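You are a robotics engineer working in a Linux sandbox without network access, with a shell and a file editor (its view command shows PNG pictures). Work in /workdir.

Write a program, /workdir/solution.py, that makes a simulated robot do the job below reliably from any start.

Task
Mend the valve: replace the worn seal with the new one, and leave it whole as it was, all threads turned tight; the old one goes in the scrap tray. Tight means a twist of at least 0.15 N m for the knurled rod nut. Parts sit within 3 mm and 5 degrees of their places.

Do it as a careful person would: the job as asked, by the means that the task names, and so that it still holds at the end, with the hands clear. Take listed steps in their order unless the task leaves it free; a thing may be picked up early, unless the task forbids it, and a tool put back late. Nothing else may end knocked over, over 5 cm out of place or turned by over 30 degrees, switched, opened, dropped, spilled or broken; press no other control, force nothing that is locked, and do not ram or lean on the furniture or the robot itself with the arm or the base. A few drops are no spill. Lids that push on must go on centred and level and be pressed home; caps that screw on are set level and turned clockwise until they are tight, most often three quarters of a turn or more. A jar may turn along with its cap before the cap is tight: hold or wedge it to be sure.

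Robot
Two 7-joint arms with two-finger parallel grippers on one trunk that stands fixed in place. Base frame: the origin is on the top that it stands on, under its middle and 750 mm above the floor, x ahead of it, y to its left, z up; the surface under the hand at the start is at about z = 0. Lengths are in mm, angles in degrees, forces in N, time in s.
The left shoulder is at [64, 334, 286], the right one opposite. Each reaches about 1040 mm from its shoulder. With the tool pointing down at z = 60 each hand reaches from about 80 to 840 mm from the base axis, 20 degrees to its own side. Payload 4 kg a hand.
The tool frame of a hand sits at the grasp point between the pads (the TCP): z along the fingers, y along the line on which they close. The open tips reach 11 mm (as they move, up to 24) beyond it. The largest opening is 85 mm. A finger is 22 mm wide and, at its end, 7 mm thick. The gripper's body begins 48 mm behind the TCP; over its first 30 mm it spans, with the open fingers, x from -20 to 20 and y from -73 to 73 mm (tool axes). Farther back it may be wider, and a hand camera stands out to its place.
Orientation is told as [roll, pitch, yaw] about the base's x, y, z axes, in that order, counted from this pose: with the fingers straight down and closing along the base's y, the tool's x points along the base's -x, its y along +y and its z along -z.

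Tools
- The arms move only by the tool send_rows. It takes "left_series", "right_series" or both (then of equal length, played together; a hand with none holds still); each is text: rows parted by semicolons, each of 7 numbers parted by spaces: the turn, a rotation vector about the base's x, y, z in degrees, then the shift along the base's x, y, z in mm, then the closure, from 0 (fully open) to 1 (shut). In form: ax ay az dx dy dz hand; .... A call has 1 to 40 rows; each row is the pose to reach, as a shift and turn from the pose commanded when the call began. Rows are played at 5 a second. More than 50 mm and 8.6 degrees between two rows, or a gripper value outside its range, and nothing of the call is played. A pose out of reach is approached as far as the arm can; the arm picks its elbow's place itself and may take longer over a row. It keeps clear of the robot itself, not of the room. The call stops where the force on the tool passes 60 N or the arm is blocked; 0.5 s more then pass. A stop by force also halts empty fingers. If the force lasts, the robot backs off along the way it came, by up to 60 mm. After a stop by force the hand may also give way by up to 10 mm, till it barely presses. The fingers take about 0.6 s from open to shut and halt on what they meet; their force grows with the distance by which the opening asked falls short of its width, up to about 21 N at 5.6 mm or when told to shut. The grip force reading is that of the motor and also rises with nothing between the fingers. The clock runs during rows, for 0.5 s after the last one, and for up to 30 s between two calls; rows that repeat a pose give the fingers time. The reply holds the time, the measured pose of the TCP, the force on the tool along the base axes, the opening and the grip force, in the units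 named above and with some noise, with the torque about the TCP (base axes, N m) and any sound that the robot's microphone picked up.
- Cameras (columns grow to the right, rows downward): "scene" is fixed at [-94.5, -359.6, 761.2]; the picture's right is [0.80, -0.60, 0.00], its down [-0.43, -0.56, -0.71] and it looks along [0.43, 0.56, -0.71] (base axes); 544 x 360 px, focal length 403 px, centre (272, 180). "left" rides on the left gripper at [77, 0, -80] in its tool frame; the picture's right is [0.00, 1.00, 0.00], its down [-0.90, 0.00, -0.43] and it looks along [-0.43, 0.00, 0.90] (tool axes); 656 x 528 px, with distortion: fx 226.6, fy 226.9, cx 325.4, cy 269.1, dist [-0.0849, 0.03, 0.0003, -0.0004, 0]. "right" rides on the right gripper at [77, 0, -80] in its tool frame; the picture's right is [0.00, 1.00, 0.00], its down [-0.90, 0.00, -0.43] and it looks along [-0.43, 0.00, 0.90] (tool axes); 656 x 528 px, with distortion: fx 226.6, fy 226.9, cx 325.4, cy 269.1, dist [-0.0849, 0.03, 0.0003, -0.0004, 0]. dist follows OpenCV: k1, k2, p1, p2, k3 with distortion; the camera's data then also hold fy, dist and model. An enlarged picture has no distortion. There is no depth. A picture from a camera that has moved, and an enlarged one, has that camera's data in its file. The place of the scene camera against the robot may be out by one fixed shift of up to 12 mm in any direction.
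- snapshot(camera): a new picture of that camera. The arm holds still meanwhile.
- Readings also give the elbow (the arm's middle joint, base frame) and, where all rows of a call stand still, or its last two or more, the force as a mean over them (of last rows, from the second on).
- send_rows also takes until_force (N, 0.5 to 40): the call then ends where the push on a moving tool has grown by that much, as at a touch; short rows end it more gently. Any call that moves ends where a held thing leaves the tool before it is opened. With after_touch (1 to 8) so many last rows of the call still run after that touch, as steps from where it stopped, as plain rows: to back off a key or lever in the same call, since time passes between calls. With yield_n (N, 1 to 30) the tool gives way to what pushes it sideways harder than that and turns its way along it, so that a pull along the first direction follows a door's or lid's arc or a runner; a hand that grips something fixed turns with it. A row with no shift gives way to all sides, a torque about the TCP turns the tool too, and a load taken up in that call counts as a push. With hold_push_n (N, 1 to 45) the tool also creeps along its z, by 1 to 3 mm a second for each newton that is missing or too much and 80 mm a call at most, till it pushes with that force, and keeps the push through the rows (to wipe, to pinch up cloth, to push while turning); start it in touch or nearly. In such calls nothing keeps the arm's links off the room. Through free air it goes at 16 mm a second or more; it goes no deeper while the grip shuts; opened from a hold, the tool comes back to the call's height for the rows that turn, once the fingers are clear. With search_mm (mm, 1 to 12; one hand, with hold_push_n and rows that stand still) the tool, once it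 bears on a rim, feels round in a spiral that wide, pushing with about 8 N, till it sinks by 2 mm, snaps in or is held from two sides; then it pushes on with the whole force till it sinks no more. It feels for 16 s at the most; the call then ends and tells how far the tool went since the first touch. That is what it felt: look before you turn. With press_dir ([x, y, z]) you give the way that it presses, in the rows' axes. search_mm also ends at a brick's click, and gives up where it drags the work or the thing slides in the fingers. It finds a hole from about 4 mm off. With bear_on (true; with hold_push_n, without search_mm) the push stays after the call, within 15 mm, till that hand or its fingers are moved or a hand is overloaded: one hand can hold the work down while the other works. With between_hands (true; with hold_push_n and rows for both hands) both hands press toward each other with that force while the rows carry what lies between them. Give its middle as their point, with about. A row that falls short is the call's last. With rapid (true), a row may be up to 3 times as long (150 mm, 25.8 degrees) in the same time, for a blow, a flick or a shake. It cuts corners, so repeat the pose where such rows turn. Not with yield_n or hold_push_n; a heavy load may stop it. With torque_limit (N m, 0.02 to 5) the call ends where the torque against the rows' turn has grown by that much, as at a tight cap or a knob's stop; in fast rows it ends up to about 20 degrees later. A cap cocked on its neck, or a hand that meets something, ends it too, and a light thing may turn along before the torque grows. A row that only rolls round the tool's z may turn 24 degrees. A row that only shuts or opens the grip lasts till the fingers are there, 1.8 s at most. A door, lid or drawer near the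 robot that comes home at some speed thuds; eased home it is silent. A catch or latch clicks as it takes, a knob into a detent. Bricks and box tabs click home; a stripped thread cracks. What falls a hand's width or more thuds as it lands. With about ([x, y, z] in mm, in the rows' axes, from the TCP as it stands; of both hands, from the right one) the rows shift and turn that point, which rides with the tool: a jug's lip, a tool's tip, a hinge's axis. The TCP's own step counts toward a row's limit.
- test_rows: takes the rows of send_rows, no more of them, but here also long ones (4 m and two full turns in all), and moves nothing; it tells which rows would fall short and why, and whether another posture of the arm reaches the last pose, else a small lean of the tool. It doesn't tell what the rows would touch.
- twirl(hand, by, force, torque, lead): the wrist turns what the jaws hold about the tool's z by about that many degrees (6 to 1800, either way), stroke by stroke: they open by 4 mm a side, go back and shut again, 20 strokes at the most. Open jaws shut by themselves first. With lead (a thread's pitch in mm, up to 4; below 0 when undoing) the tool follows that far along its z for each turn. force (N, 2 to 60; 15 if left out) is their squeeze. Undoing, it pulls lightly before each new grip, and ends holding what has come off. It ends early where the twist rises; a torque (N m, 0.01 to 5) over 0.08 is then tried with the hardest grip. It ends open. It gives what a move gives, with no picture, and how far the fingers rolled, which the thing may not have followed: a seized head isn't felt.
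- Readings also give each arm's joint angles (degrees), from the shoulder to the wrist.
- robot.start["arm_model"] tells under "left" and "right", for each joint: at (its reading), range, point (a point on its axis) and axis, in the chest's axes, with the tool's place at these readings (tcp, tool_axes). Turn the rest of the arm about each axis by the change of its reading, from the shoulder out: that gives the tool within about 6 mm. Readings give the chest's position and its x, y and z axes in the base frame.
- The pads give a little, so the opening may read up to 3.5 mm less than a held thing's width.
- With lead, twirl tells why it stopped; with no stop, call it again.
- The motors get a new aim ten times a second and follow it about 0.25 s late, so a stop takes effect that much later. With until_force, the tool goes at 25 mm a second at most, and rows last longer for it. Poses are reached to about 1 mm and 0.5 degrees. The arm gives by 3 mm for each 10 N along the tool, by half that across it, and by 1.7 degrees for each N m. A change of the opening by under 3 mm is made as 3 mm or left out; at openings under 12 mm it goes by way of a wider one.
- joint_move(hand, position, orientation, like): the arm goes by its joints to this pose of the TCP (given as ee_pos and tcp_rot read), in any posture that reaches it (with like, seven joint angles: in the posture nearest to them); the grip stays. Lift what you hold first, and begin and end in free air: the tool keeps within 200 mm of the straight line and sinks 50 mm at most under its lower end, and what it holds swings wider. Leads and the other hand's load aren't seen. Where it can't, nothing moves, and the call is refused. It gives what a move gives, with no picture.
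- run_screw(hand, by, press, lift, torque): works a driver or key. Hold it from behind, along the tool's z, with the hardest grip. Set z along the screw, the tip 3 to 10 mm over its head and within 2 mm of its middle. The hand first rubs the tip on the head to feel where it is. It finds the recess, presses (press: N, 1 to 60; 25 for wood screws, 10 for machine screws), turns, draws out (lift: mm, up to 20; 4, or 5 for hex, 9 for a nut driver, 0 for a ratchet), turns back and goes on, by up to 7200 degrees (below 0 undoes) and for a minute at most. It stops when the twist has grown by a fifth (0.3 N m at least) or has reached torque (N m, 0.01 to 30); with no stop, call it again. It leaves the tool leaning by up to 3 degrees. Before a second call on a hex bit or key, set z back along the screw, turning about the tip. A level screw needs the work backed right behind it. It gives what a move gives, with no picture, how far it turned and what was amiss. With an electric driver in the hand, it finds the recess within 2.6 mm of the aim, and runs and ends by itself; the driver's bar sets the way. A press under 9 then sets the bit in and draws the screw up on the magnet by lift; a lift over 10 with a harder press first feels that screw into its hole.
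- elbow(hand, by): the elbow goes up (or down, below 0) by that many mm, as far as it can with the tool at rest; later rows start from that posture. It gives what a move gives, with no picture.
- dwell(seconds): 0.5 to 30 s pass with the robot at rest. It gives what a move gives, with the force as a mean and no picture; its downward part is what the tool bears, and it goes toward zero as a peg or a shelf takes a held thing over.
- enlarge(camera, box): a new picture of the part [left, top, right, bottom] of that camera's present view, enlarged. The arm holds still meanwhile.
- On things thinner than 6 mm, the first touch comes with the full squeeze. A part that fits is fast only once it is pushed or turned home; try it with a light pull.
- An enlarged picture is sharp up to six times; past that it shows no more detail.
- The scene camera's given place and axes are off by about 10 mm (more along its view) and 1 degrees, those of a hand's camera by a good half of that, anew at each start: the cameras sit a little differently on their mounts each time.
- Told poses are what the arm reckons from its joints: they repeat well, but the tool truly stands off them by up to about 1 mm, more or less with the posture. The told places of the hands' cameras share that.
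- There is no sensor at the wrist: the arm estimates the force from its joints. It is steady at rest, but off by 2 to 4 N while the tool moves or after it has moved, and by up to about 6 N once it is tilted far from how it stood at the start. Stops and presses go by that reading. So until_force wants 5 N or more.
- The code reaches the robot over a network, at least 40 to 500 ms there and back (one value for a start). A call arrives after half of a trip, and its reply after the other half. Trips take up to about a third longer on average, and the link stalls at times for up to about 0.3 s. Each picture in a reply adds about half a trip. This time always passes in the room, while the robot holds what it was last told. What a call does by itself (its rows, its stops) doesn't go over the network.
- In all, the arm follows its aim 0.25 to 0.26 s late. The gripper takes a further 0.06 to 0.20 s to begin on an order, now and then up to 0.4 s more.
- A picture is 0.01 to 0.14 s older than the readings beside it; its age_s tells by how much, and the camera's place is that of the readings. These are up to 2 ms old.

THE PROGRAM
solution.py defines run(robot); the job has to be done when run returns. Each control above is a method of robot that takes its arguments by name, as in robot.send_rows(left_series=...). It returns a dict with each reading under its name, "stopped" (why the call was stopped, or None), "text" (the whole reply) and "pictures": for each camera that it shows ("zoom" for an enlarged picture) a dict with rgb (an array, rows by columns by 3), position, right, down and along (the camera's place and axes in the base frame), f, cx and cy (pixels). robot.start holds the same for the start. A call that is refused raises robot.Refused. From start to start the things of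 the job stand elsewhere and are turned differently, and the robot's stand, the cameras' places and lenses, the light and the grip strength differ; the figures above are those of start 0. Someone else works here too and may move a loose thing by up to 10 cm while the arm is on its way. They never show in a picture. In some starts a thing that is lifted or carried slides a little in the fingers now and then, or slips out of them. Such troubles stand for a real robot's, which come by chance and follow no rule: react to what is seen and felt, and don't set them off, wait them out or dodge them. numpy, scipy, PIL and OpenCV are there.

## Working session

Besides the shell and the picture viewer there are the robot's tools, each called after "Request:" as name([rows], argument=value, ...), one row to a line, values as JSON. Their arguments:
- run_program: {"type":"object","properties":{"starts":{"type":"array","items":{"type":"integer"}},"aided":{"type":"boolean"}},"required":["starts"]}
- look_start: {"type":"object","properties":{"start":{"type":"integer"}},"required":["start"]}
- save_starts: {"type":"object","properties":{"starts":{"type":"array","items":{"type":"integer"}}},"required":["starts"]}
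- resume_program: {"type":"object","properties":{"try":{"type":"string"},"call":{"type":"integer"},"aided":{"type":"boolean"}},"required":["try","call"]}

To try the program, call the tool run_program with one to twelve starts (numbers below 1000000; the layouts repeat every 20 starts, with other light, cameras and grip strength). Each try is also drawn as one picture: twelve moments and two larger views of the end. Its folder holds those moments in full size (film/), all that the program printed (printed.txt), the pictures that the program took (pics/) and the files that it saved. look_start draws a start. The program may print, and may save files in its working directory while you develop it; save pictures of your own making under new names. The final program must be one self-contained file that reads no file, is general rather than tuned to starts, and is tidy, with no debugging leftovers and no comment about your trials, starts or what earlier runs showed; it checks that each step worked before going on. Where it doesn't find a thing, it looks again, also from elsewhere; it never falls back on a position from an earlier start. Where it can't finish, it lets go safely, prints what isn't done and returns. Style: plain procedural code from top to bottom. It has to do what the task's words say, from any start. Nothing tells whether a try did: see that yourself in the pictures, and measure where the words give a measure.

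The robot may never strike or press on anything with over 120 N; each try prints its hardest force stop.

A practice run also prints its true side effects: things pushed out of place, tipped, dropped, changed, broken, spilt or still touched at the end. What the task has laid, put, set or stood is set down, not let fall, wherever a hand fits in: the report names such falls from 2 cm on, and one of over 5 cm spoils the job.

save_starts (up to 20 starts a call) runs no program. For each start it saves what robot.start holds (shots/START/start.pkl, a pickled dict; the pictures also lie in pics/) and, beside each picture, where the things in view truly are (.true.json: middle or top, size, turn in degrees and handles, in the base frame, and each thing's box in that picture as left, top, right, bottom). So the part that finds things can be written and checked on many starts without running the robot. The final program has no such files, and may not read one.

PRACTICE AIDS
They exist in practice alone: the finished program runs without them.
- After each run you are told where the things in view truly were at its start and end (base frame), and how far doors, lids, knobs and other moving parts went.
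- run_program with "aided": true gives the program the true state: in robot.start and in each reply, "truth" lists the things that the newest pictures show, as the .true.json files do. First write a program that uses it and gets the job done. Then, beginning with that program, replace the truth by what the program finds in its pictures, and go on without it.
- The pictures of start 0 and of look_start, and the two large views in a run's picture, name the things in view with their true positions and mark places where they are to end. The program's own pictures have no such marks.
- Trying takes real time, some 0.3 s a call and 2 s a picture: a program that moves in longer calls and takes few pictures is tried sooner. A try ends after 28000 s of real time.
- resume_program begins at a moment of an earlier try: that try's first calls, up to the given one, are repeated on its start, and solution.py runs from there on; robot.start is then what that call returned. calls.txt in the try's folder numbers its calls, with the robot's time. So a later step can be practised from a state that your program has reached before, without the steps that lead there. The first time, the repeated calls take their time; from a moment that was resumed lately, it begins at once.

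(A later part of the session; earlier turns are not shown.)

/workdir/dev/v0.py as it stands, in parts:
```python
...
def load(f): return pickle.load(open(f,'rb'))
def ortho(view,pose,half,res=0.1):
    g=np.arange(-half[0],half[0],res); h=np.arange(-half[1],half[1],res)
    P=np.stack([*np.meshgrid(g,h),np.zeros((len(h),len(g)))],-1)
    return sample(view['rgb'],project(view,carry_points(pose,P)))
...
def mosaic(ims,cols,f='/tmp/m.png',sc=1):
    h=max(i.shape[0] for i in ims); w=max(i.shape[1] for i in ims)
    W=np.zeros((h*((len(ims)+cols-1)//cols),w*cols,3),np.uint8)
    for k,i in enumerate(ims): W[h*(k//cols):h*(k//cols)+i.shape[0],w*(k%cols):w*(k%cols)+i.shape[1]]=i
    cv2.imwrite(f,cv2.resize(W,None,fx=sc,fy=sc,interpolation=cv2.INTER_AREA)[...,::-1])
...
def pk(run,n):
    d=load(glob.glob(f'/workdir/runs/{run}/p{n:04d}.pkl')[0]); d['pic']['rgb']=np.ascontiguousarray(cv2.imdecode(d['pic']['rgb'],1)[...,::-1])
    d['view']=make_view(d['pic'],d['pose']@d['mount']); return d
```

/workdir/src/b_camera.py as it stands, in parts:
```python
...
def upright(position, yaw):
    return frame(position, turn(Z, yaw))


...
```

```bash
cd /workdir; cat dev/hook.py; cat dev/v0.py; cat dev/lg.sh; cat dev/show.py; cat dev/ed.py
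```

```text
# ======== development logging
import pickle as _pk, traceback as _tb, time as _time
_L = dict(n=0, log=None, truth={}, job=None)
def _f(v, n=1): return ' '.join('%.*f' % (n, x) for x in np.ravel(v))
def _log(*a):
    if _L['log'] is None: _L['log'] = open('log.txt', 'w')
    print(*a, file=_L['log']); _L['log'].flush()
def _pose(P): return 'None' if P is None else '%s y%.1f t%.1f' % (_f(P[:3, 3], 2), heading(P), np.degrees(np.arccos(np.clip(P[2, 2], -1, 1))))
_ask = ask
def ask(job, control, **kw):
    _L['job'] = job
    r = _ask(job, control, **kw); _L['n'] += 1; N = job.now
    if control in ('snapshot', 'enlarge'):
        pic = r['pictures']['zoom' if control == 'enlarge' else kw['camera']]
        T = [(t['name'], t['centre'], t['yaw'], t['tilt']) for t in r.get('truth', []) if 'centre' in t]
        _L['T'] = T
        d = dict(pic); d['rgb'] = cv2.imencode('.jpg', pic['rgb'][..., ::-1], [1, 93])[1]
        _pk.dump({'pic': d, 'hand': kw['camera'], 'mount': job.mount[kw['camera']], 'truth': T, 'pose': measured(job, kw['camera']), 'where': dict(job.where), 'held': job.held, 'grip': job.grip}, open('p%04d.pkl' % _L['n'], 'wb'))
        _log(_L['n'], control, kw['camera'])
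    else:
        h = kw.get('hand') or ('right' if 'right_series' in kw else 'left')
        extra = [l for l in r['text'].split('\n') if not l.startswith(('left_', 'right_', 'chest', 'time_s', 'left joints', 'right joints'))]
        _log(_L['n'], control[:4], h[0], *['%s=%s' % (k[:6], v) for k, v in kw.items() if 'series' not in k and control != 'joint_move'], 't%.0f' % N['time_s'], '|', _f(N[h + '_ee_pos']), '|', _f(N[h + '_tcp_rot']), 'F', _f(N[h + '_wrist_force']), 'Tz', N[h + '_torque'][2], 'w', N[h + '_gripper_width'], N[h + '_grip_force'], 'q', _f(N[h + '_joint angles'][0:7:2], 0), *[e[:170] for e in extra])
    return r
_fit = fit_shape
def fit_shape(view, shape, pose, *a, **k):
    P, q = _fit(view, shape, pose, *a, **k); _log('     fit', _pose(pose), '->', _pose(P), 'q%.2f' % q); return P, q
_look = look
def look(job, hand, name, *a, **k):
    P = _look(job, hand, name, *a, **k)
    key = name.split()[-1] if 'seal' not in name else name
    _log('     look', name, 'OK' if P is not None else 'NONE', [t[1:] for t in _L['T'] if key in t[0]] or ''); return P
def _trace(fn, loud):
    def g(job, *a, **k):
        txt = ' '.join([fn.__name__] + [x for x in a if isinstance(x, str)])
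        _log('>>', txt)
        if loud: print('%d t%.0f %s;' % (_L['n'], job.now['time_s'], txt), end=' ')
        r = fn(job, *a, **k)
        if fn.__name__ == 'calibrate': _log('   mount', _f(job.mount[a[0]][:3, 3], 2), 'valve', _pose(job.where['valve']))
        if fn.__name__ == 'take_hold': _log('   grip', _pose(job.grip))
        return r
    g.__name__ = fn.__name__
    return g
for _n in ('find', 'calibrate', 'survey', 'pick', 'park', 'take_hold', 'lower_into', 'unscrew', 'take_off', 'scrap', 'put_on', 'tighten', 'start_nut', 'insert', 'draw_off', 'recover', 'free_hands', 'examine'):
    if _n in globals(): globals()[_n] = _trace(globals()[_n], False)
_init = Mishap.__init__
def _minit(self, *a):
    _init(self, *a); _log('!! MISHAP', *a); print('[call %d]' % _L['n'], end=' ')
Mishap.__init__ = _minit
_run = run
def run(robot):
    try: _run(robot)
    except Exception as e:
        _log(_tb.format_exc()); print('EXC', repr(e)[:200])
    print('END calls', _L['n'], 't', _L['job'].now['time_s'], 'main', _L['job'].main)
import glob,pickle,sys,time
for f in sorted(glob.glob('/workdir/src/*.py')): exec(compile(open(f).read(),f,'exec'))
def load(f): return pickle.load(open(f,'rb'))
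def ortho(view,pose,half,res=0.1):
    g=np.arange(-half[0],half[0],res); h=np.arange(-half[1],half[1],res)
    P=np.stack([*np.meshgrid(g,h),np.zeros((len(h),len(g)))],-1)
    return sample(view['rgb'],project(view,carry_points(pose,P)))
def overlay(view,shape,pose,col=(255,0,255),img=None):
    im=view['rgb'].copy() if img is None else img
    p,n=seen_edges(view,shape,pose)
    for u in project(view,p): cv2.circle(im,(int(u[0]*16),int(u[1]*16)),14,col,-1,cv2.LINE_AA,4)
    return im
def mosaic(ims,cols,f='/tmp/m.png',sc=1):
    h=max(i.shape[0] for i in ims); w=max(i.shape[1] for i in ims)
    W=np.zeros((h*((len(ims)+cols-1)//cols),w*cols,3),np.uint8)
    for k,i in enumerate(ims): W[h*(k//cols):h*(k//cols)+i.shape[0],w*(k%cols):w*(k%cols)+i.shape[1]]=i
    cv2.imwrite(f,cv2.resize(W,None,fx=sc,fy=sc,interpolation=cv2.INTER_AREA)[...,::-1])
def radial(view,pose,rs):
    out=[]
    for r in rs:
        sh=ring(2*r,[0,0,0],1); p,n=seen_edges(view,sh,pose)
        out.append(edge_response(edge_field(view),project(view,p)[None],n).mean())
    return np.array(out)
def mapimg(t,sc=4):
    im=cv2.applyColorMap((np.sqrt(t.clip(0,320)/320)*255).astype(np.uint8),cv2.COLORMAP_TURBO)[::-1,::-1,::-1]
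    return cv2.resize(im,None,fx=sc,fy=sc,interpolation=cv2.INTER_NEAREST)
def pk(run,n):
    d=load(glob.glob(f'/workdir/runs/{run}/p{n:04d}.pkl')[0]); d['pic']['rgb']=np.ascontiguousarray(cv2.imdecode(d['pic']['rgb'],1)[...,::-1])
    d['view']=make_view(d['pic'],d['pose']@d['mount']); return d
#!/bin/bash
# lg.sh run from to : compact log between call numbers
awk -v a=$2 -v b=$3 '{ if ($1 ~ /^[0-9]+$/) n=$1; if (n>=a && n<=b && $2!="enlarge" && $2!="snapshot") print }' /workdir/runs/$1/log.txt | sed -E 's/ q [-0-9]+ [-0-9]+ [-0-9]+ ([-0-9]+)/ j7 \1/; s/ Tz [-0-9.]+//; s/stopped in row ([0-9]+) \([a-z]+ hand\)/STOP\1/; s/send //; s/ t0.0//g; s/^ +/  /' | cut -c1-${4:-150}
# show.py cols scale run:n,n,n run:n ...
exec(open('/workdir/dev/v0.py').read())
ims=[]
for a in sys.argv[3:]:
    r,ns=a.split(':')
    for n in ns.split(','):
        im=pk(r,int(n))['pic']['rgb'].copy(); cv2.putText(im,f'{r} {n}',(5,22),0,0.7,(255,255,0),2); ims.append(im)
mosaic(ims,int(sys.argv[1]),sc=float(sys.argv[2]))
def sub(p,a,b,n=1):
    p='/workdir/'+p; s=open(p).read(); assert a in s,(p,a); open(p,'w').write(s.replace(a,b) if n==0 else s.replace(a,b,n))
def cut(p,a,b,new):
    p='/workdir/'+p; s=open(p).read(); i=s.index(a); j=s.index(b,i) if b else len(s); open(p,'w').write(s[:i]+new+s[j:])
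```

```bash
cd /workdir; ls runs/013_start0 | head; ls runs/013_start0/film 2>/dev/null; grep -n "MISHAP" runs/013_start*/log.txt; dev/lg.sh 013_start0 196 212 230; echo; dev/lg.sh 013_start5 232 243 230
```

```text
calls.txt
film
film.png
log.txt
p0008.pkl
p0010.pkl
p0012.pkl
p0014.pkl
p0018.pkl
p0020.pkl
00_0s.png
01_44s.png
02_98s.png
03_150s.png
04_217s.png
05_307s.png
06_385s.png
07_532s.png
08_730s.png
09_903s.png
10_1056s.png
11_1213s.png
runs/013_start0/log.txt:305:!! MISHAP the right hand stopped: stopped in row 23 (right hand): the held thing left the tool; the commanded pose is now the measured one
runs/013_start0/log.txt:469:!! MISHAP the second nut is not to be found
runs/013_start0/log.txt:632:!! MISHAP the second nut is not to be found
runs/013_start0/log.txt:797:!! MISHAP the second nut is not to be found
runs/013_start0/log.txt:960:!! MISHAP the second nut is not to be found
runs/013_start0/log.txt:1127:!! MISHAP the second nut is not to be found
runs/013_start0/log.txt:1293:!! MISHAP the second nut is not to be found
runs/013_start5/log.txt:364:!! MISHAP the right hand stopped: stopped in row 15 (right hand): the held thing left the tool; the commanded pose is now the measured one
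  fit 240.81 97.87 95.91 y-90.2 -> 240.81 97.87 95.97 y-90.2 q0.64
  look second nut OK [([240.0, 98.0, 103.0], -95.0, 0), ([159.0, 120.0, 7.0], 132.0, 0)]
197 r t454 | 240.7 97.4 123.2 | 0.1 -0.2 7.1 F -2.1 0.3 -12.9 w 21.4 20.6 j7 67
198 r t455 | 240.7 97.4 123.4 | 0.1 -0.2 7.1 F -2.6 -2.2 -1.8 w 21.4 21.1 j7 67
199 r t457 | 240.7 97.9 123.6 | 0.1 -0.2 7.1 F -2.4 -1.7 -1.3 w 30.8 0.1 j7 67
200 r t462 | 240.3 98.0 123.5 | 0.2 -0.1 126.9 F -2.4 0.2 -0.3 w 30.8 0.0 j7 -141
201 r t463 | 240.5 98.2 123.5 | 0.2 -0.1 127.0 F -1.8 0.2 -0.2 w 21.8 20.9 j7 -141
202 r t468 | 240.9 97.9 124.0 | 0.2 0.0 6.9 F 0.1 -1.9 -1.6 w 21.8 20.6 j7 66
  fit 240.81 97.87 96.63 y-90.2 -> 240.81 97.87 96.16 y-90.2 q0.79
  look second nut OK [([240.0, 98.0, 104.0], 144.0, 0), ([159.0, 120.0, 7.0], 132.0, 0)]
204 r t470 | 241.0 97.8 127.6 | 0.2 -0.1 6.8 F -0.3 -0.7 -2.5 w 21.8 20.5 j7 67
>> take_hold right second nut
  fit 240.81 97.87 99.66 y-90.2 -> 240.81 97.80 99.93 y-90.2 q0.80
  look second nut OK [([240.0, 98.0, 107.0], 144.0, 0), ([159.0, 120.0, 7.0], 132.0, 0)]
  grip -0.23 -0.07 -27.67 y-97.0 t0.2
>> park right
206 r t471 | 240.7 97.9 146.6 | 0.2 -0.1 6.8 F -1.2 -0.2 -1.1 w 21.8 21.0 j7 68
207 r t476 | 161.4 15.6 146.0 | 0.0 0.2 -166.1 F 0.4 -0.3 -1.3 w 0.0 16.5 j7 -91 heard: thud STOP23: the held thing left the tool; the commanded pose is now the measured one
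!! MISHAP the right hand stopped: STOP23: the held thing left the tool; the commanded pose is now the measured one
>> recover
>> free_hands
208 l t477 | 369.6 500.4 399.9 | 0.2 -0.1 -151.4 F 0.5 -1.4 -1.0 w 85.0 0.0 j7 1
209 r t479 | 161.4 15.6 399.7 | 0.0 0.1 -166.0 F -2.0 1.2 -0.5 w 0.0 16.6 j7 -73
210 r t480 | 161.3 15.1 399.9 | 0.0 0.2 -166.0 F -1.2 0.9 -1.0 w 0.0 16.8 j7 -73
211 join r t485 | 370.0 -500.1 400.5 | 0.0 0.0 151.0 F 0.2 1.2 -0.3 w 0.0 16.9 j7 -1
>> find second nut
212 r t489 | 161.1 15.3 399.9 | 0.0 0.1 163.5 F 0.6 -0.6 -0.7 w 0.0 16.8 j7 -97

232 r t561 | 330.5 50.0 40.4 | -0.1 0.1 174.7 F -0.7 -1.6 0.3 w 21.6 0.0 j7 -92
233 r t563 | 330.0 50.3 150.1 | -0.1 0.1 174.7 F -0.7 1.5 -1.5 w 21.6 0.0 j7 -86
>> take_off barrel
>> draw_off barrel
234 r t565 | 330.0 50.3 149.8 | -0.1 0.1 174.7 F -0.8 1.5 -1.4 w 60.9 0.0 j7 -86
235 r t568 | 240.4 122.4 149.9 | 0.1 0.0 -90.1 F 0.2 -1.8 -0.5 w 60.9 0.1 j7 -16
  fit 240.22 121.85 49.00 y-90.2 -> 240.22 121.85 46.18 y-90.2 q0.91
  look barrel OK [([240.0, 122.0, 60.0], -90.0, 0)]
237 r until_=8 t572 | 239.9 121.8 78.4 | 0.1 -0.1 -90.2 F -1.3 -0.4 0.6 w 60.9 0.0 j7 -21
238 r t574 | 240.1 121.8 78.6 | 0.2 0.0 -90.2 F -1.7 -0.2 0.6 w 44.1 45.0 j7 -21
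>> take_hold right barrel
  fit 240.22 121.85 46.18 y-90.2 -> 240.16 121.78 46.35 y-90.0 t0.1 q0.89
  look barrel OK [([240.0, 122.0, 60.0], -90.0, 0)]
  grip 0.02 -0.05 -32.25 y0.1 t0.2
240 r until_=40 t578 | 240.3 122.5 132.4 | 0.2 0.1 -90.3 F -0.3 -0.8 -1.7 w 0.0 17.1 j7 -18 STOP15: the held thing left the tool; the commanded pose is now the measured one
!! MISHAP the right hand stopped: STOP15: the held thing left the tool; the commanded pose is now the measured one
>> recover
>> free_hands
241 l t580 | 369.8 499.8 399.9 | 0.1 0.0 -151.1 F -0.3 -0.7 0.1 w 85.2 0.2 j7 0
242 r t581 | 240.3 122.5 132.3 | 0.2 0.1 -90.3 F -0.2 -0.8 -1.6 w 8.1 0.0 j7 -18
243 r t584 | 239.8 121.6 400.2 | 0.2 0.1 -90.2 F -0.6 0.0 0.1 w 8.1 0.0 j7 -3
```

```bash
cd /workdir; grep -n ">> tighten" runs/013_start5/log.txt; awk '/>> tighten/{c++} c==2' runs/013_start5/log.txt | grep -v enlarge | sed -E 's/ q [-0-9]+ [-0-9]+ [-0-9]+ ([-0-9]+)/ j7 \1/' | cut -c1-170 | tail -42
```

```text
581:>> tighten first nut
702:>> tighten second nut
481 send r t1119 | 240.6 148.1 119.2 | -0.1 -0.1 9.0 F -1.9 -0.8 1.5 Tz 0.19 w 21.6 20.4 j7 94
482 send r t1121 | 240.6 148.1 119.2 | 0.0 -0.1 9.0 F -1.8 -0.9 1.3 Tz 0.18 w 21.6 43.2 j7 94
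483 send r t1126 | 239.7 148.3 118.5 | 0.1 0.0 128.9 F -2.8 0.8 0.5 Tz 0.12 w 21.6 43.0 j7 -106
     fit 240.31 147.85 92.58 y-90.2 t0.0 -> 240.31 147.85 91.64 y-90.2 t0.0 q0.72
     look second nut OK [([240.0, 148.0, 98.0], -111.0, 0), ([240.0, 96.0, 97.0], 118.0, 0)]
485 send r t1128 | 240.5 147.9 118.3 | -0.2 -0.1 129.0 F -0.7 0.1 -0.3 Tz 0.06 w 31.5 0.1 j7 -105
486 send r t1134 | 240.1 147.4 118.6 | -0.1 -0.1 9.0 F -1.8 -0.2 0.8 Tz 0.21 w 31.5 0.0 j7 94
487 send r t1135 | 240.3 147.9 118.6 | 0.0 -0.1 9.1 F -1.5 -0.4 0.8 Tz 0.17 w 21.6 16.4 j7 94
488 send r t1137 | 240.3 147.8 118.6 | 0.1 -0.1 9.0 F -1.5 -0.7 0.8 Tz 0.16 w 21.6 43.5 j7 94
489 send r t1142 | 239.9 148.0 118.0 | -0.1 -0.2 129.0 F -0.1 -1.0 2.1 Tz 0.09 w 21.6 43.4 j7 -105
     fit 240.31 147.85 91.64 y-90.2 t0.0 -> 240.31 147.85 91.38 y-90.2 t0.0 q0.74
     look second nut OK [([240.0, 148.0, 98.0], 9.0, 0), ([240.0, 96.0, 97.0], 118.0, 0)]
491 send r t1144 | 239.9 148.0 117.9 | -0.1 -0.2 129.1 F -0.2 -1.2 1.9 Tz 0.11 w 31.5 0.1 j7 -105
492 send r t1149 | 240.3 147.8 117.7 | -0.1 0.0 9.3 F -1.5 -0.7 0.2 Tz 0.11 w 31.5 0.0 j7 95
493 send r t1151 | 240.4 147.9 118.7 | -0.1 0.0 9.2 F -1.5 -0.9 -0.7 Tz 0.12 w 21.9 21.7 j7 95
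494 send r t1152 | 240.4 147.9 118.7 | -0.1 0.0 9.2 F -1.5 -0.9 -0.6 Tz 0.13 w 21.9 43.5 j7 95
495 send r t1158 | 240.0 147.8 118.2 | -0.1 -0.2 129.1 F -0.9 -2.2 3.3 Tz 0.07 w 21.9 43.3 j7 -105
     fit 240.31 147.85 91.38 y-90.2 t0.0 -> 240.31 147.85 90.36 y-90.2 t0.0 q0.74
     look second nut OK [([240.0, 148.0, 97.0], 129.0, 0), ([240.0, 96.0, 97.0], 118.0, 0)]
497 send r t1160 | 240.0 148.1 117.2 | -0.1 -0.2 129.1 F -0.7 -0.8 0.2 Tz 0.12 w 30.9 0.0 j7 -105
498 send r t1165 | 240.6 147.3 117.0 | 0.0 -0.2 9.3 F -0.2 -0.4 0.0 Tz 0.12 w 30.9 0.0 j7 94
499 send r t1167 | 240.3 147.9 117.1 | -0.3 0.1 9.3 F 0.5 0.1 -1.0 Tz 0.11 w 21.6 16.7 j7 95
500 send r t1168 | 240.3 147.9 117.1 | -0.2 0.1 9.3 F 0.4 -0.4 -1.0 Tz 0.2 w 21.6 42.7 j7 95
501 send r t1174 | 239.9 147.9 117.2 | -0.3 -0.1 129.5 F -2.2 -0.4 1.2 Tz 0.25 w 21.9 42.6 j7 -105
     fit 240.31 147.85 90.36 y-90.2 t0.0 -> 240.31 147.85 90.70 y-90.2 t0.0 q0.75
     look second nut OK [([240.0, 148.0, 97.0], 102.0, 0), ([240.0, 96.0, 97.0], 118.0, 0)]
503 send r t1176 | 240.2 147.8 117.0 | -0.3 -0.1 128.9 F -2.1 0.0 -0.1 Tz 0.05 w 31.2 0.1 j7 -105
504 send r t1181 | 240.6 147.5 117.6 | 0.1 0.0 9.1 F -1.3 -1.1 0.9 Tz 0.08 w 31.2 0.1 j7 95
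505 send r t1182 | 240.5 147.9 117.9 | 0.2 0.0 9.0 F -1.4 -1.6 1.2 Tz 0.09 w 21.9 21.2 j7 94
506 send r t1184 | 240.6 147.9 117.9 | 0.1 0.0 9.0 F -1.5 -1.4 1.0 Tz 0.09 w 21.9 42.6 j7 94
507 send r t1189 | 239.7 148.2 117.4 | -0.2 0.1 129.3 F -0.4 -3.1 4.3 Tz 0.34 w 21.9 41.3 j7 -105
     fit 240.31 147.85 90.70 y-90.2 t0.0 -> 240.31 147.85 90.58 y-90.2 t0.0 q0.74
     look second nut OK [([240.0, 148.0, 97.0], 102.0, 0), ([240.0, 96.0, 97.0], 118.0, 0)]
509 send r t1191 | 240.0 147.8 116.9 | -0.2 0.0 129.3 F -0.7 -1.0 -0.5 Tz 0.03 w 31.2 0.1 j7 -105
510 send r t1192 | 240.4 148.3 150.0 | -0.2 0.0 129.3 F -1.2 -0.6 -1.1 Tz -0.01 w 31.2 0.1 j7 -106
     fit 240.31 147.85 90.00 y-90.2 t0.0 -> 240.31 147.85 90.84 y-90.2 t0.0 q0.86
     look second nut OK [([240.0, 148.0, 97.0], 102.0, 0), ([240.0, 96.0, 97.0], 118.0, 0)]
>> free_hands
512 send l t1194 | 369.8 499.8 399.9 | 0.1 0.0 -151.1 F -0.5 -0.5 0.0 Tz -0.04 w 85.2 0.0 j7 0
513 send r t1197 | 239.9 147.1 400.0 | -0.2 0.0 129.2 F -1.0 -1.4 -0.3 Tz 0.1 w 31.2 0.1 j7 -112
514 send r t1198 | 239.8 147.2 399.5 | -0.2 0.1 129.3 F -1.1 -1.4 -0.3 Tz 0.09 w 31.2 0.1 j7 -112
515 join r t1205 | 369.4 -499.9 399.8 | -0.1 0.3 151.3 F 0.1 0.3 0.5 Tz 0.05 w 31.2 0.0 j7 1
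```

```bash
cd /workdir; grep -n ">> \(put_on\|scrap\|take_off\|lower_into\)" runs/013_start3/log.txt | head -20; awk '/>> lower_into new seal/{f=1} f{print; c++} c>12{exit}' runs/013_start3/log.txt | cut -c1-160; grep -n -B3 -A25 "left the tool" runs/012_start0/log.txt | grep -v enlarge | cut -c1-200 | head -40
```

```text
134:>> take_off first nut
232:>> take_off second nut
326:>> take_off cover
348:>> take_off piston
370:>> take_off barrel
392:>> scrap worn seal
423:>> put_on new seal
470:>> lower_into new seal
483:>> put_on barrel
500:>> lower_into barrel
513:>> put_on piston
530:>> lower_into piston
543:>> put_on cover
560:>> lower_into cover
573:>> put_on first nut
590:>> lower_into first nut
677:>> put_on second nut
696:>> lower_into second nut
>> lower_into new seal
315 send l t727 | 291.1 -110.1 149.8 | 0.1 0.0 28.3 F 0.6 -0.5 -0.4 Tz 0.11 w 28.1 27.4 q 39 -39 28 67
316 send l t729 | 190.8 70.4 148.6 | 0.0 -0.1 90.1 F -0.1 -0.2 0.1 Tz 0.03 w 28.1 27.7 q 39 -29 10 15
317 enlarge left
     fit 191.05 70.88 118.22 y150.3 t0.1 -> 191.03 70.88 118.29 y150.3 t0.1 q0.86
     look new seal OK [([190.0, 71.0, 126.0], 63.0, 0)]
318 send l t731 | 189.5 70.8 110.0 | -0.1 -0.1 90.0 F -0.7 1.0 0.9 Tz -0.05 w 28.1 27.9 q 42 -26 16 10
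319 send l until_=12 t737 | 190.0 71.4 71.9 | -0.1 -0.1 90.1 F -0.2 -0.4 2.3 Tz 0.03 w 28.1 28.0 q 47 -20 22 4 stopped in row 30 (left hand): the force on the t
320 send l t739 | 190.0 71.4 71.8 | -0.1 -0.1 90.1 F -0.4 -0.6 1.7 Tz 0.03 w 38.4 0.0 q 47 -20 22 4
321 send l t740 | 189.7 71.7 149.8 | -0.1 -0.1 90.1 F 0.2 1.0 -0.5 Tz 0.09 w 38.4 0.1 q 38 -30 11 15
322 enlarge left
     fit 190.38 71.40 42.00 y-89.9 t0.0 -> 190.38 71.40 42.18 y-89.9 t0.0 q0.79
     look new seal OK [([190.0, 72.0, 49.0], 63.0, 0)]
374-256 send r until_=40 t568 | 240.6 72.2 146.9 | 0.2 -0.2 -89.9 F -1.0 0.1 -2.1 Tz 0.03 w 44.1 21.1 q 27 -66 46 -17
375->> park right
376-257 send r t569 | 240.4 71.9 151.1 | 0.2 -0.2 -89.9 F 0.3 -0.1 -2.3 Tz 0.08 w 44.1 20.5 q 27 -66 46 -17
377:258 send r t572 | 240.4 310.3 151.0 | 0.0 0.1 -166.1 F -0.6 -2.4 -0.7 Tz 0.15 w 0.0 17.0 q 63 -41 36 -74 heard: thud stopped in row 11 (right hand): the held thing left the tool; the commanded pos
378:!! MISHAP the right hand stopped: stopped in row 11 (right hand): the held thing left the tool; the commanded pose is now the measured one
379-Traceback (most recent call last):
380-  File "solution.py", line 926, in run
381-    try: _run(robot)
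382-         ~~~~^^^^^^^
383-  File "solution.py", line 870, in run
384-    step(job, name)
385-    ~~~~^^^^^^^^^^^
386-  File "solution.py", line 912, in g
387-    r = fn(job, *a, **k)
388-  File "solution.py", line 846, in take_off
389-    park(job, job.main, [job.main])
390-    ~~~~^^^^^^^^^^^^^^^^^^^^^^^^^^^
391-  File "solution.py", line 912, in g
392-    r = fn(job, *a, **k)
393-  File "solution.py", line 691, in park
394-    return set_down(job, hand, goal)
395-  File "solution.py", line 671, in set_down
396-    travel(job, hand, at_height(goal, goal[2, 3] + 18))
397-    ~~~~~~^^^^^^^^^^^^^^^^^^^^^^^^^^^^^^^^^^^^^^^^^^^^^
398-  File "solution.py", line 485, in travel
399-    glide(job, hand, at_height(goal, level))
400-    ~~~~~^^^^^^^^^^^^^^^^^^^^^^^^^^^^^^^^^^^
401-  File "solution.py", line 455, in glide
402-    play(job, hand, poses[first:first + 40])
403-    ~~~~^^^^^^^^^^^^^^^^^^^^^^^^^^^^^^^^^^^^
404-  File "solution.py", line 426, in play
405-    raise Mishap(f"the {hand} hand stopped: {reply['stopped']}")
406:<run_path>.Mishap: the right hand stopped: stopped in row 11 (right hand): the held thing left the tool; the commanded pose is now the measured one
407-
```

View /workdir/runs/013_start3/film.png

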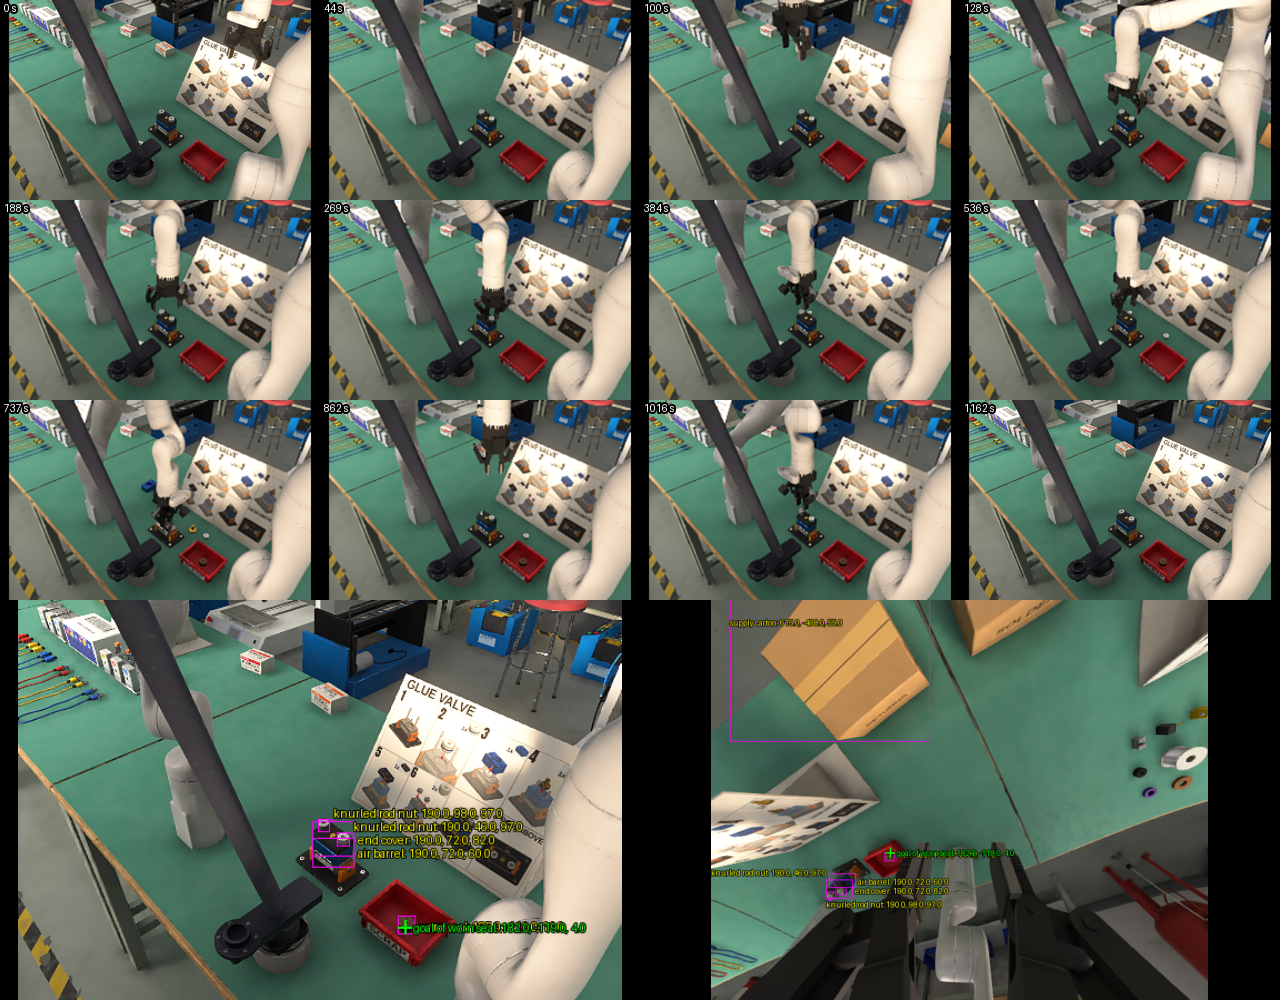

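```bash
cd /workdir; python3 - <<'P'
exec(open('dev/v0.py').read())
import re
L=open('runs/013_start3/log.txt').read().split('\n')
# pictures after the scrap step
print([l.split()[0] for l in L[392:470] if 'enlarge' in l or 'snapshot' in l])
L=open('runs/013_start0/log.txt').read().split('\n')
for l in L[305:345]:
    if 'send' not in l: print(l[:170])
P
```

```text
['270', '273', '276', '283', '284', '290', '296', '309', '314']
>> recover
>> free_hands
211 join r t485 | 370.0 -500.1 400.5 | 0.0 0.0 151.0 F 0.2 1.2 -0.3 Tz 0.14 w 0.0 16.9 q -34 -6 1 -1
>> find second nut
213 snapshot right
215 snapshot right
217 snapshot right
>> examine second nut
219 enlarge right
     fit 104.00 132.00 0.00 y0.0 t0.0 -> 103.94 128.04 0.00 y0.0 t0.0 q0.58
     look second nut NONE [([106.0, 130.0, 11.0], 109.0, 90), ([159.0, 120.0, 7.0], 132.0, 0)]
>> examine second nut
221 enlarge right
     fit 208.00 16.00 0.00 y0.0 t0.0 -> 208.76 18.60 0.00 y0.0 t0.0 q0.56
     look second nut NONE [([106.0, 130.0, 11.0], 109.0, 90), ([159.0, 120.0, 7.0], 132.0, 0)]
>> examine second nut
223 enlarge right
     fit 272.00 16.00 0.00 y0.0 t0.0 -> 272.97 18.42 0.00 y0.0 t0.0 q0.51
     look second nut NONE [([106.0, 130.0, 11.0], 109.0, 90), ([159.0, 120.0, 7.0], 132.0, 0)]
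>> examine second nut
225 enlarge right
     fit 208.00 128.00 0.00 y0.0 t0.0 -> 209.07 127.93 0.00 y0.0 t0.0 q0.55
     look second nut NONE [([106.0, 130.0, 11.0], 109.0, 90), ([159.0, 120.0, 7.0], 132.0, 0)]
>> survey
227 join r t510 | 369.2 -500.6 399.9 | -0.1 -0.1 151.0 F 0.3 0.5 -1.5 Tz 0.18 w 0.0 17.3 q -28 1 -0 0
229 snapshot left
231 snapshot left
```

```bash
cd /workdir; python3 dev/show.py 3 0.7 013_start0:213,219,215 013_start3:314,322,309
```

```text
(no output)
```

View /tmp/m.png

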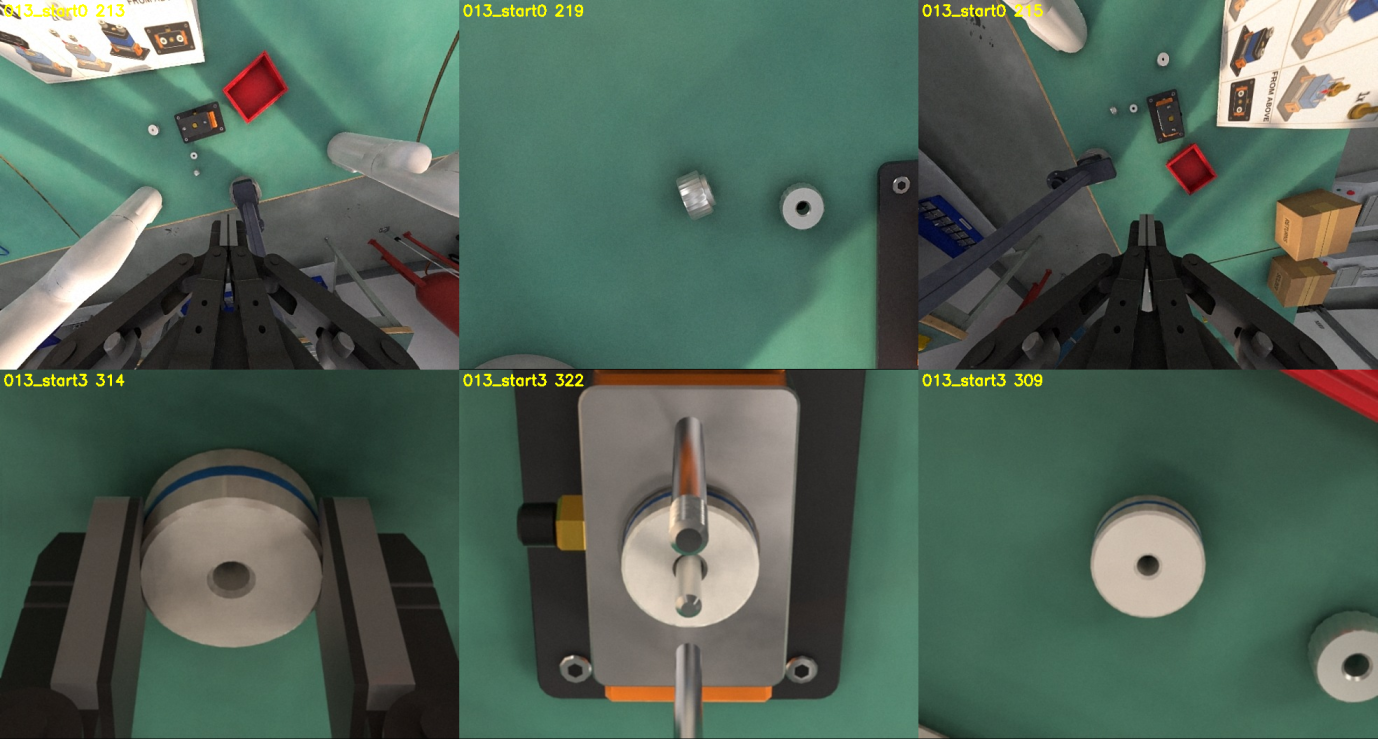

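```bash
cd /workdir; python3 - <<'P'
exec(open('dev/v0.py').read())
import re
L=open('runs/013_start0/log.txt').read().split('\n')
ns=[]
for i,l in enumerate(L):
    if l.strip().startswith('fit 10') and i>305: ns.append(int(L[i-1].split()[0]))
print(ns)
ims=[]
for n in ns[:6]:
    d=pk('013_start0',n); v=d['view']
    print(n, v['pose'][:3,3].round())
    ims.append(ortho(v,upright([106,130,11],0),(20,20),0.1))
mosaic(ims,3)
P
```

```text
[219, 247, 283, 314, 342, 376, 408, 438, 474, 504, 533, 568, 599, 629, 665, 696, 726, 760]
219 [110. 218. 484.]
247 [110. 217. 484.]
283 [109. 217. 486.]
314 [109. 218. 485.]
342 [109. 218. 485.]
376 [110. 217. 485.]
```

View /tmp/m.png

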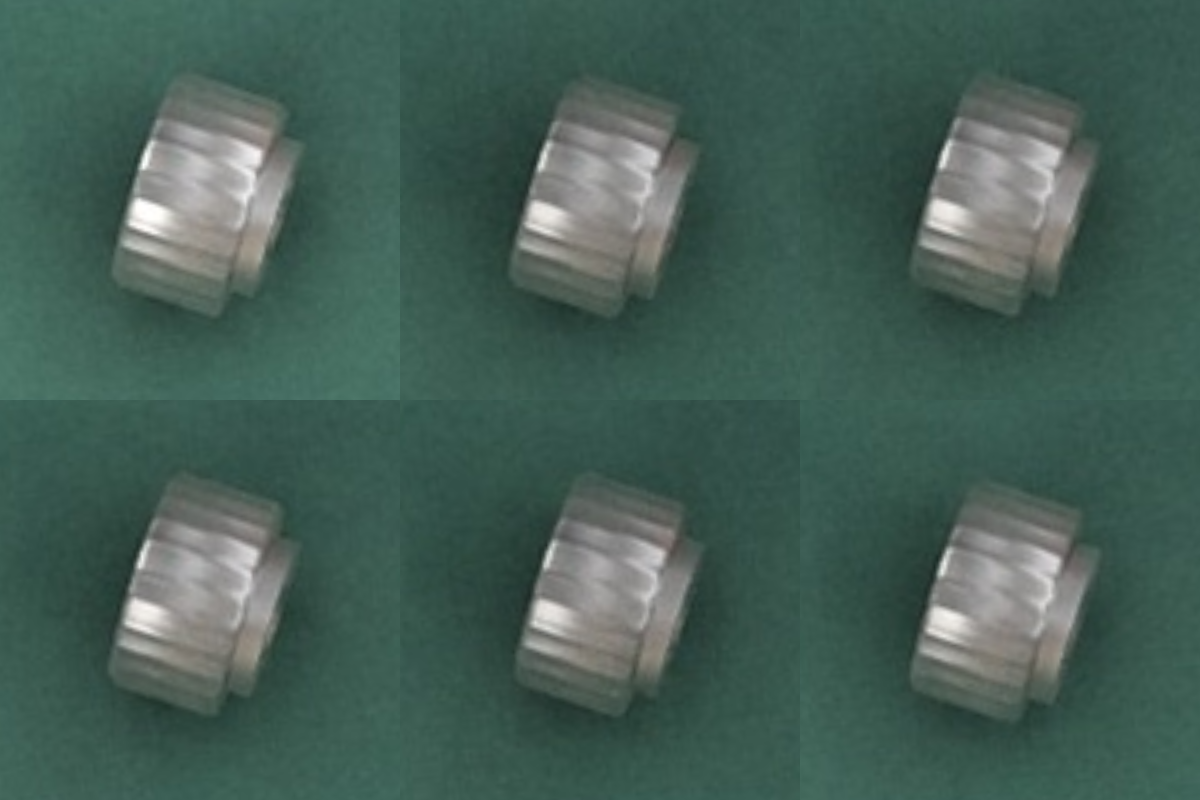

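```bash
cd /workdir; cp -r src src_013; python3 - <<'P'
import pickle,glob,numpy as np
s=pickle.load(open(glob.glob('shots/0/start.pkl')[0],'rb'))
m=s['arm_model']['left']
for k,v in m.items(): print(k, np.round(v,1).tolist())
print([round(float(np.linalg.norm(np.subtract(p,m['tcp']))),1) for p in m['point']])
P
grep -rhi -m3 "test_rows\|fall short\|would" runs/00*/printed.txt | head -8 | cut -c1-300
```

```text
at [41.9, 22.8, 67.5, 85.4, -21.1, 85.7, -154.4]
range [[-175.0, 175.0], [-126.0, 126.0], [-175.0, 175.0], [2.0, 145.0], [-175.0, 175.0], [-117.0, 117.0], [-175.0, 175.0]]
point [[60.0, 330.0, -128.3], [63.6, 334.0, 0.0], [128.7, 284.2, 193.9], [191.9, 224.2, 385.5], [381.8, 308.4, 367.6], [477.2, 353.9, 359.7], [477.3, 353.6, 192.2]]
axis [[0.0, 0.0, -1.0], [0.7, 0.7, 0.0], [0.3, -0.3, 0.9], [-0.4, 0.9, 0.4], [0.9, 0.4, -0.1], [-0.4, 0.9, -0.0], [0.0, -0.0, -1.0]]
2 send_rows {} t 120.3 [239.9, 45.6, 119.4] [0.1, 0.1, -2.6] F [0.5, -1.2, -0.2] T [0.05, 0.01, 0.02] w 33.5 0.0 q [110.7, 45.7, 84.2, 124.1, -52.8, 63.3, -175.6] stop None ["left hand out of reach, approached as far as the arm can: row 4 (row 4: the arm would meet the robot's body; short by 0.0 mm 
9 send_rows {} t 242.1 [223.2, 61.9, 149.7] [0.1, -0.5, -5.3] F [0.5, -0.5, -0.6] T [0.12, -0.02, 0.0] w 21.4 20.9 q [117.9, 42.3, 92.2, 125.8, -47.6, 65.2, -175.4] stop None ["left hand out of reach, approached as far as the arm can: row 3 (row 3: the arm would meet the robot's body; short by 6.0 m
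10 send_rows {} t 242.9 [223.2, 61.8, 149.9] [0.0, -0.6, -5.3] F [0.6, -0.7, -0.7] T [0.16, 0.01, 0.02] w 21.4 21.2 q [118.0, 42.3, 92.2, 125.8, -47.5, 65.1, -175.4] stop None ["left hand out of reach, approached as far as the arm can: row 1 (row 1: the arm would meet the robot's body; short by 13.0Traceback (most recent call last):
  File "<stdin>", line 4, in <module>
    return _wrapfunc(a, 'round', decimals=decimals, out=out)
    return _wrapit(obj, method, *args, **kwds)
    result = getattr(arr, method)(*args, **kwds)
numpy._core._exceptions._UFuncOutputCastingError: Cannot cast ufunc 'multiply' output from dtype('float64') to dtype('bool') with casting rule 'same_kind'
```

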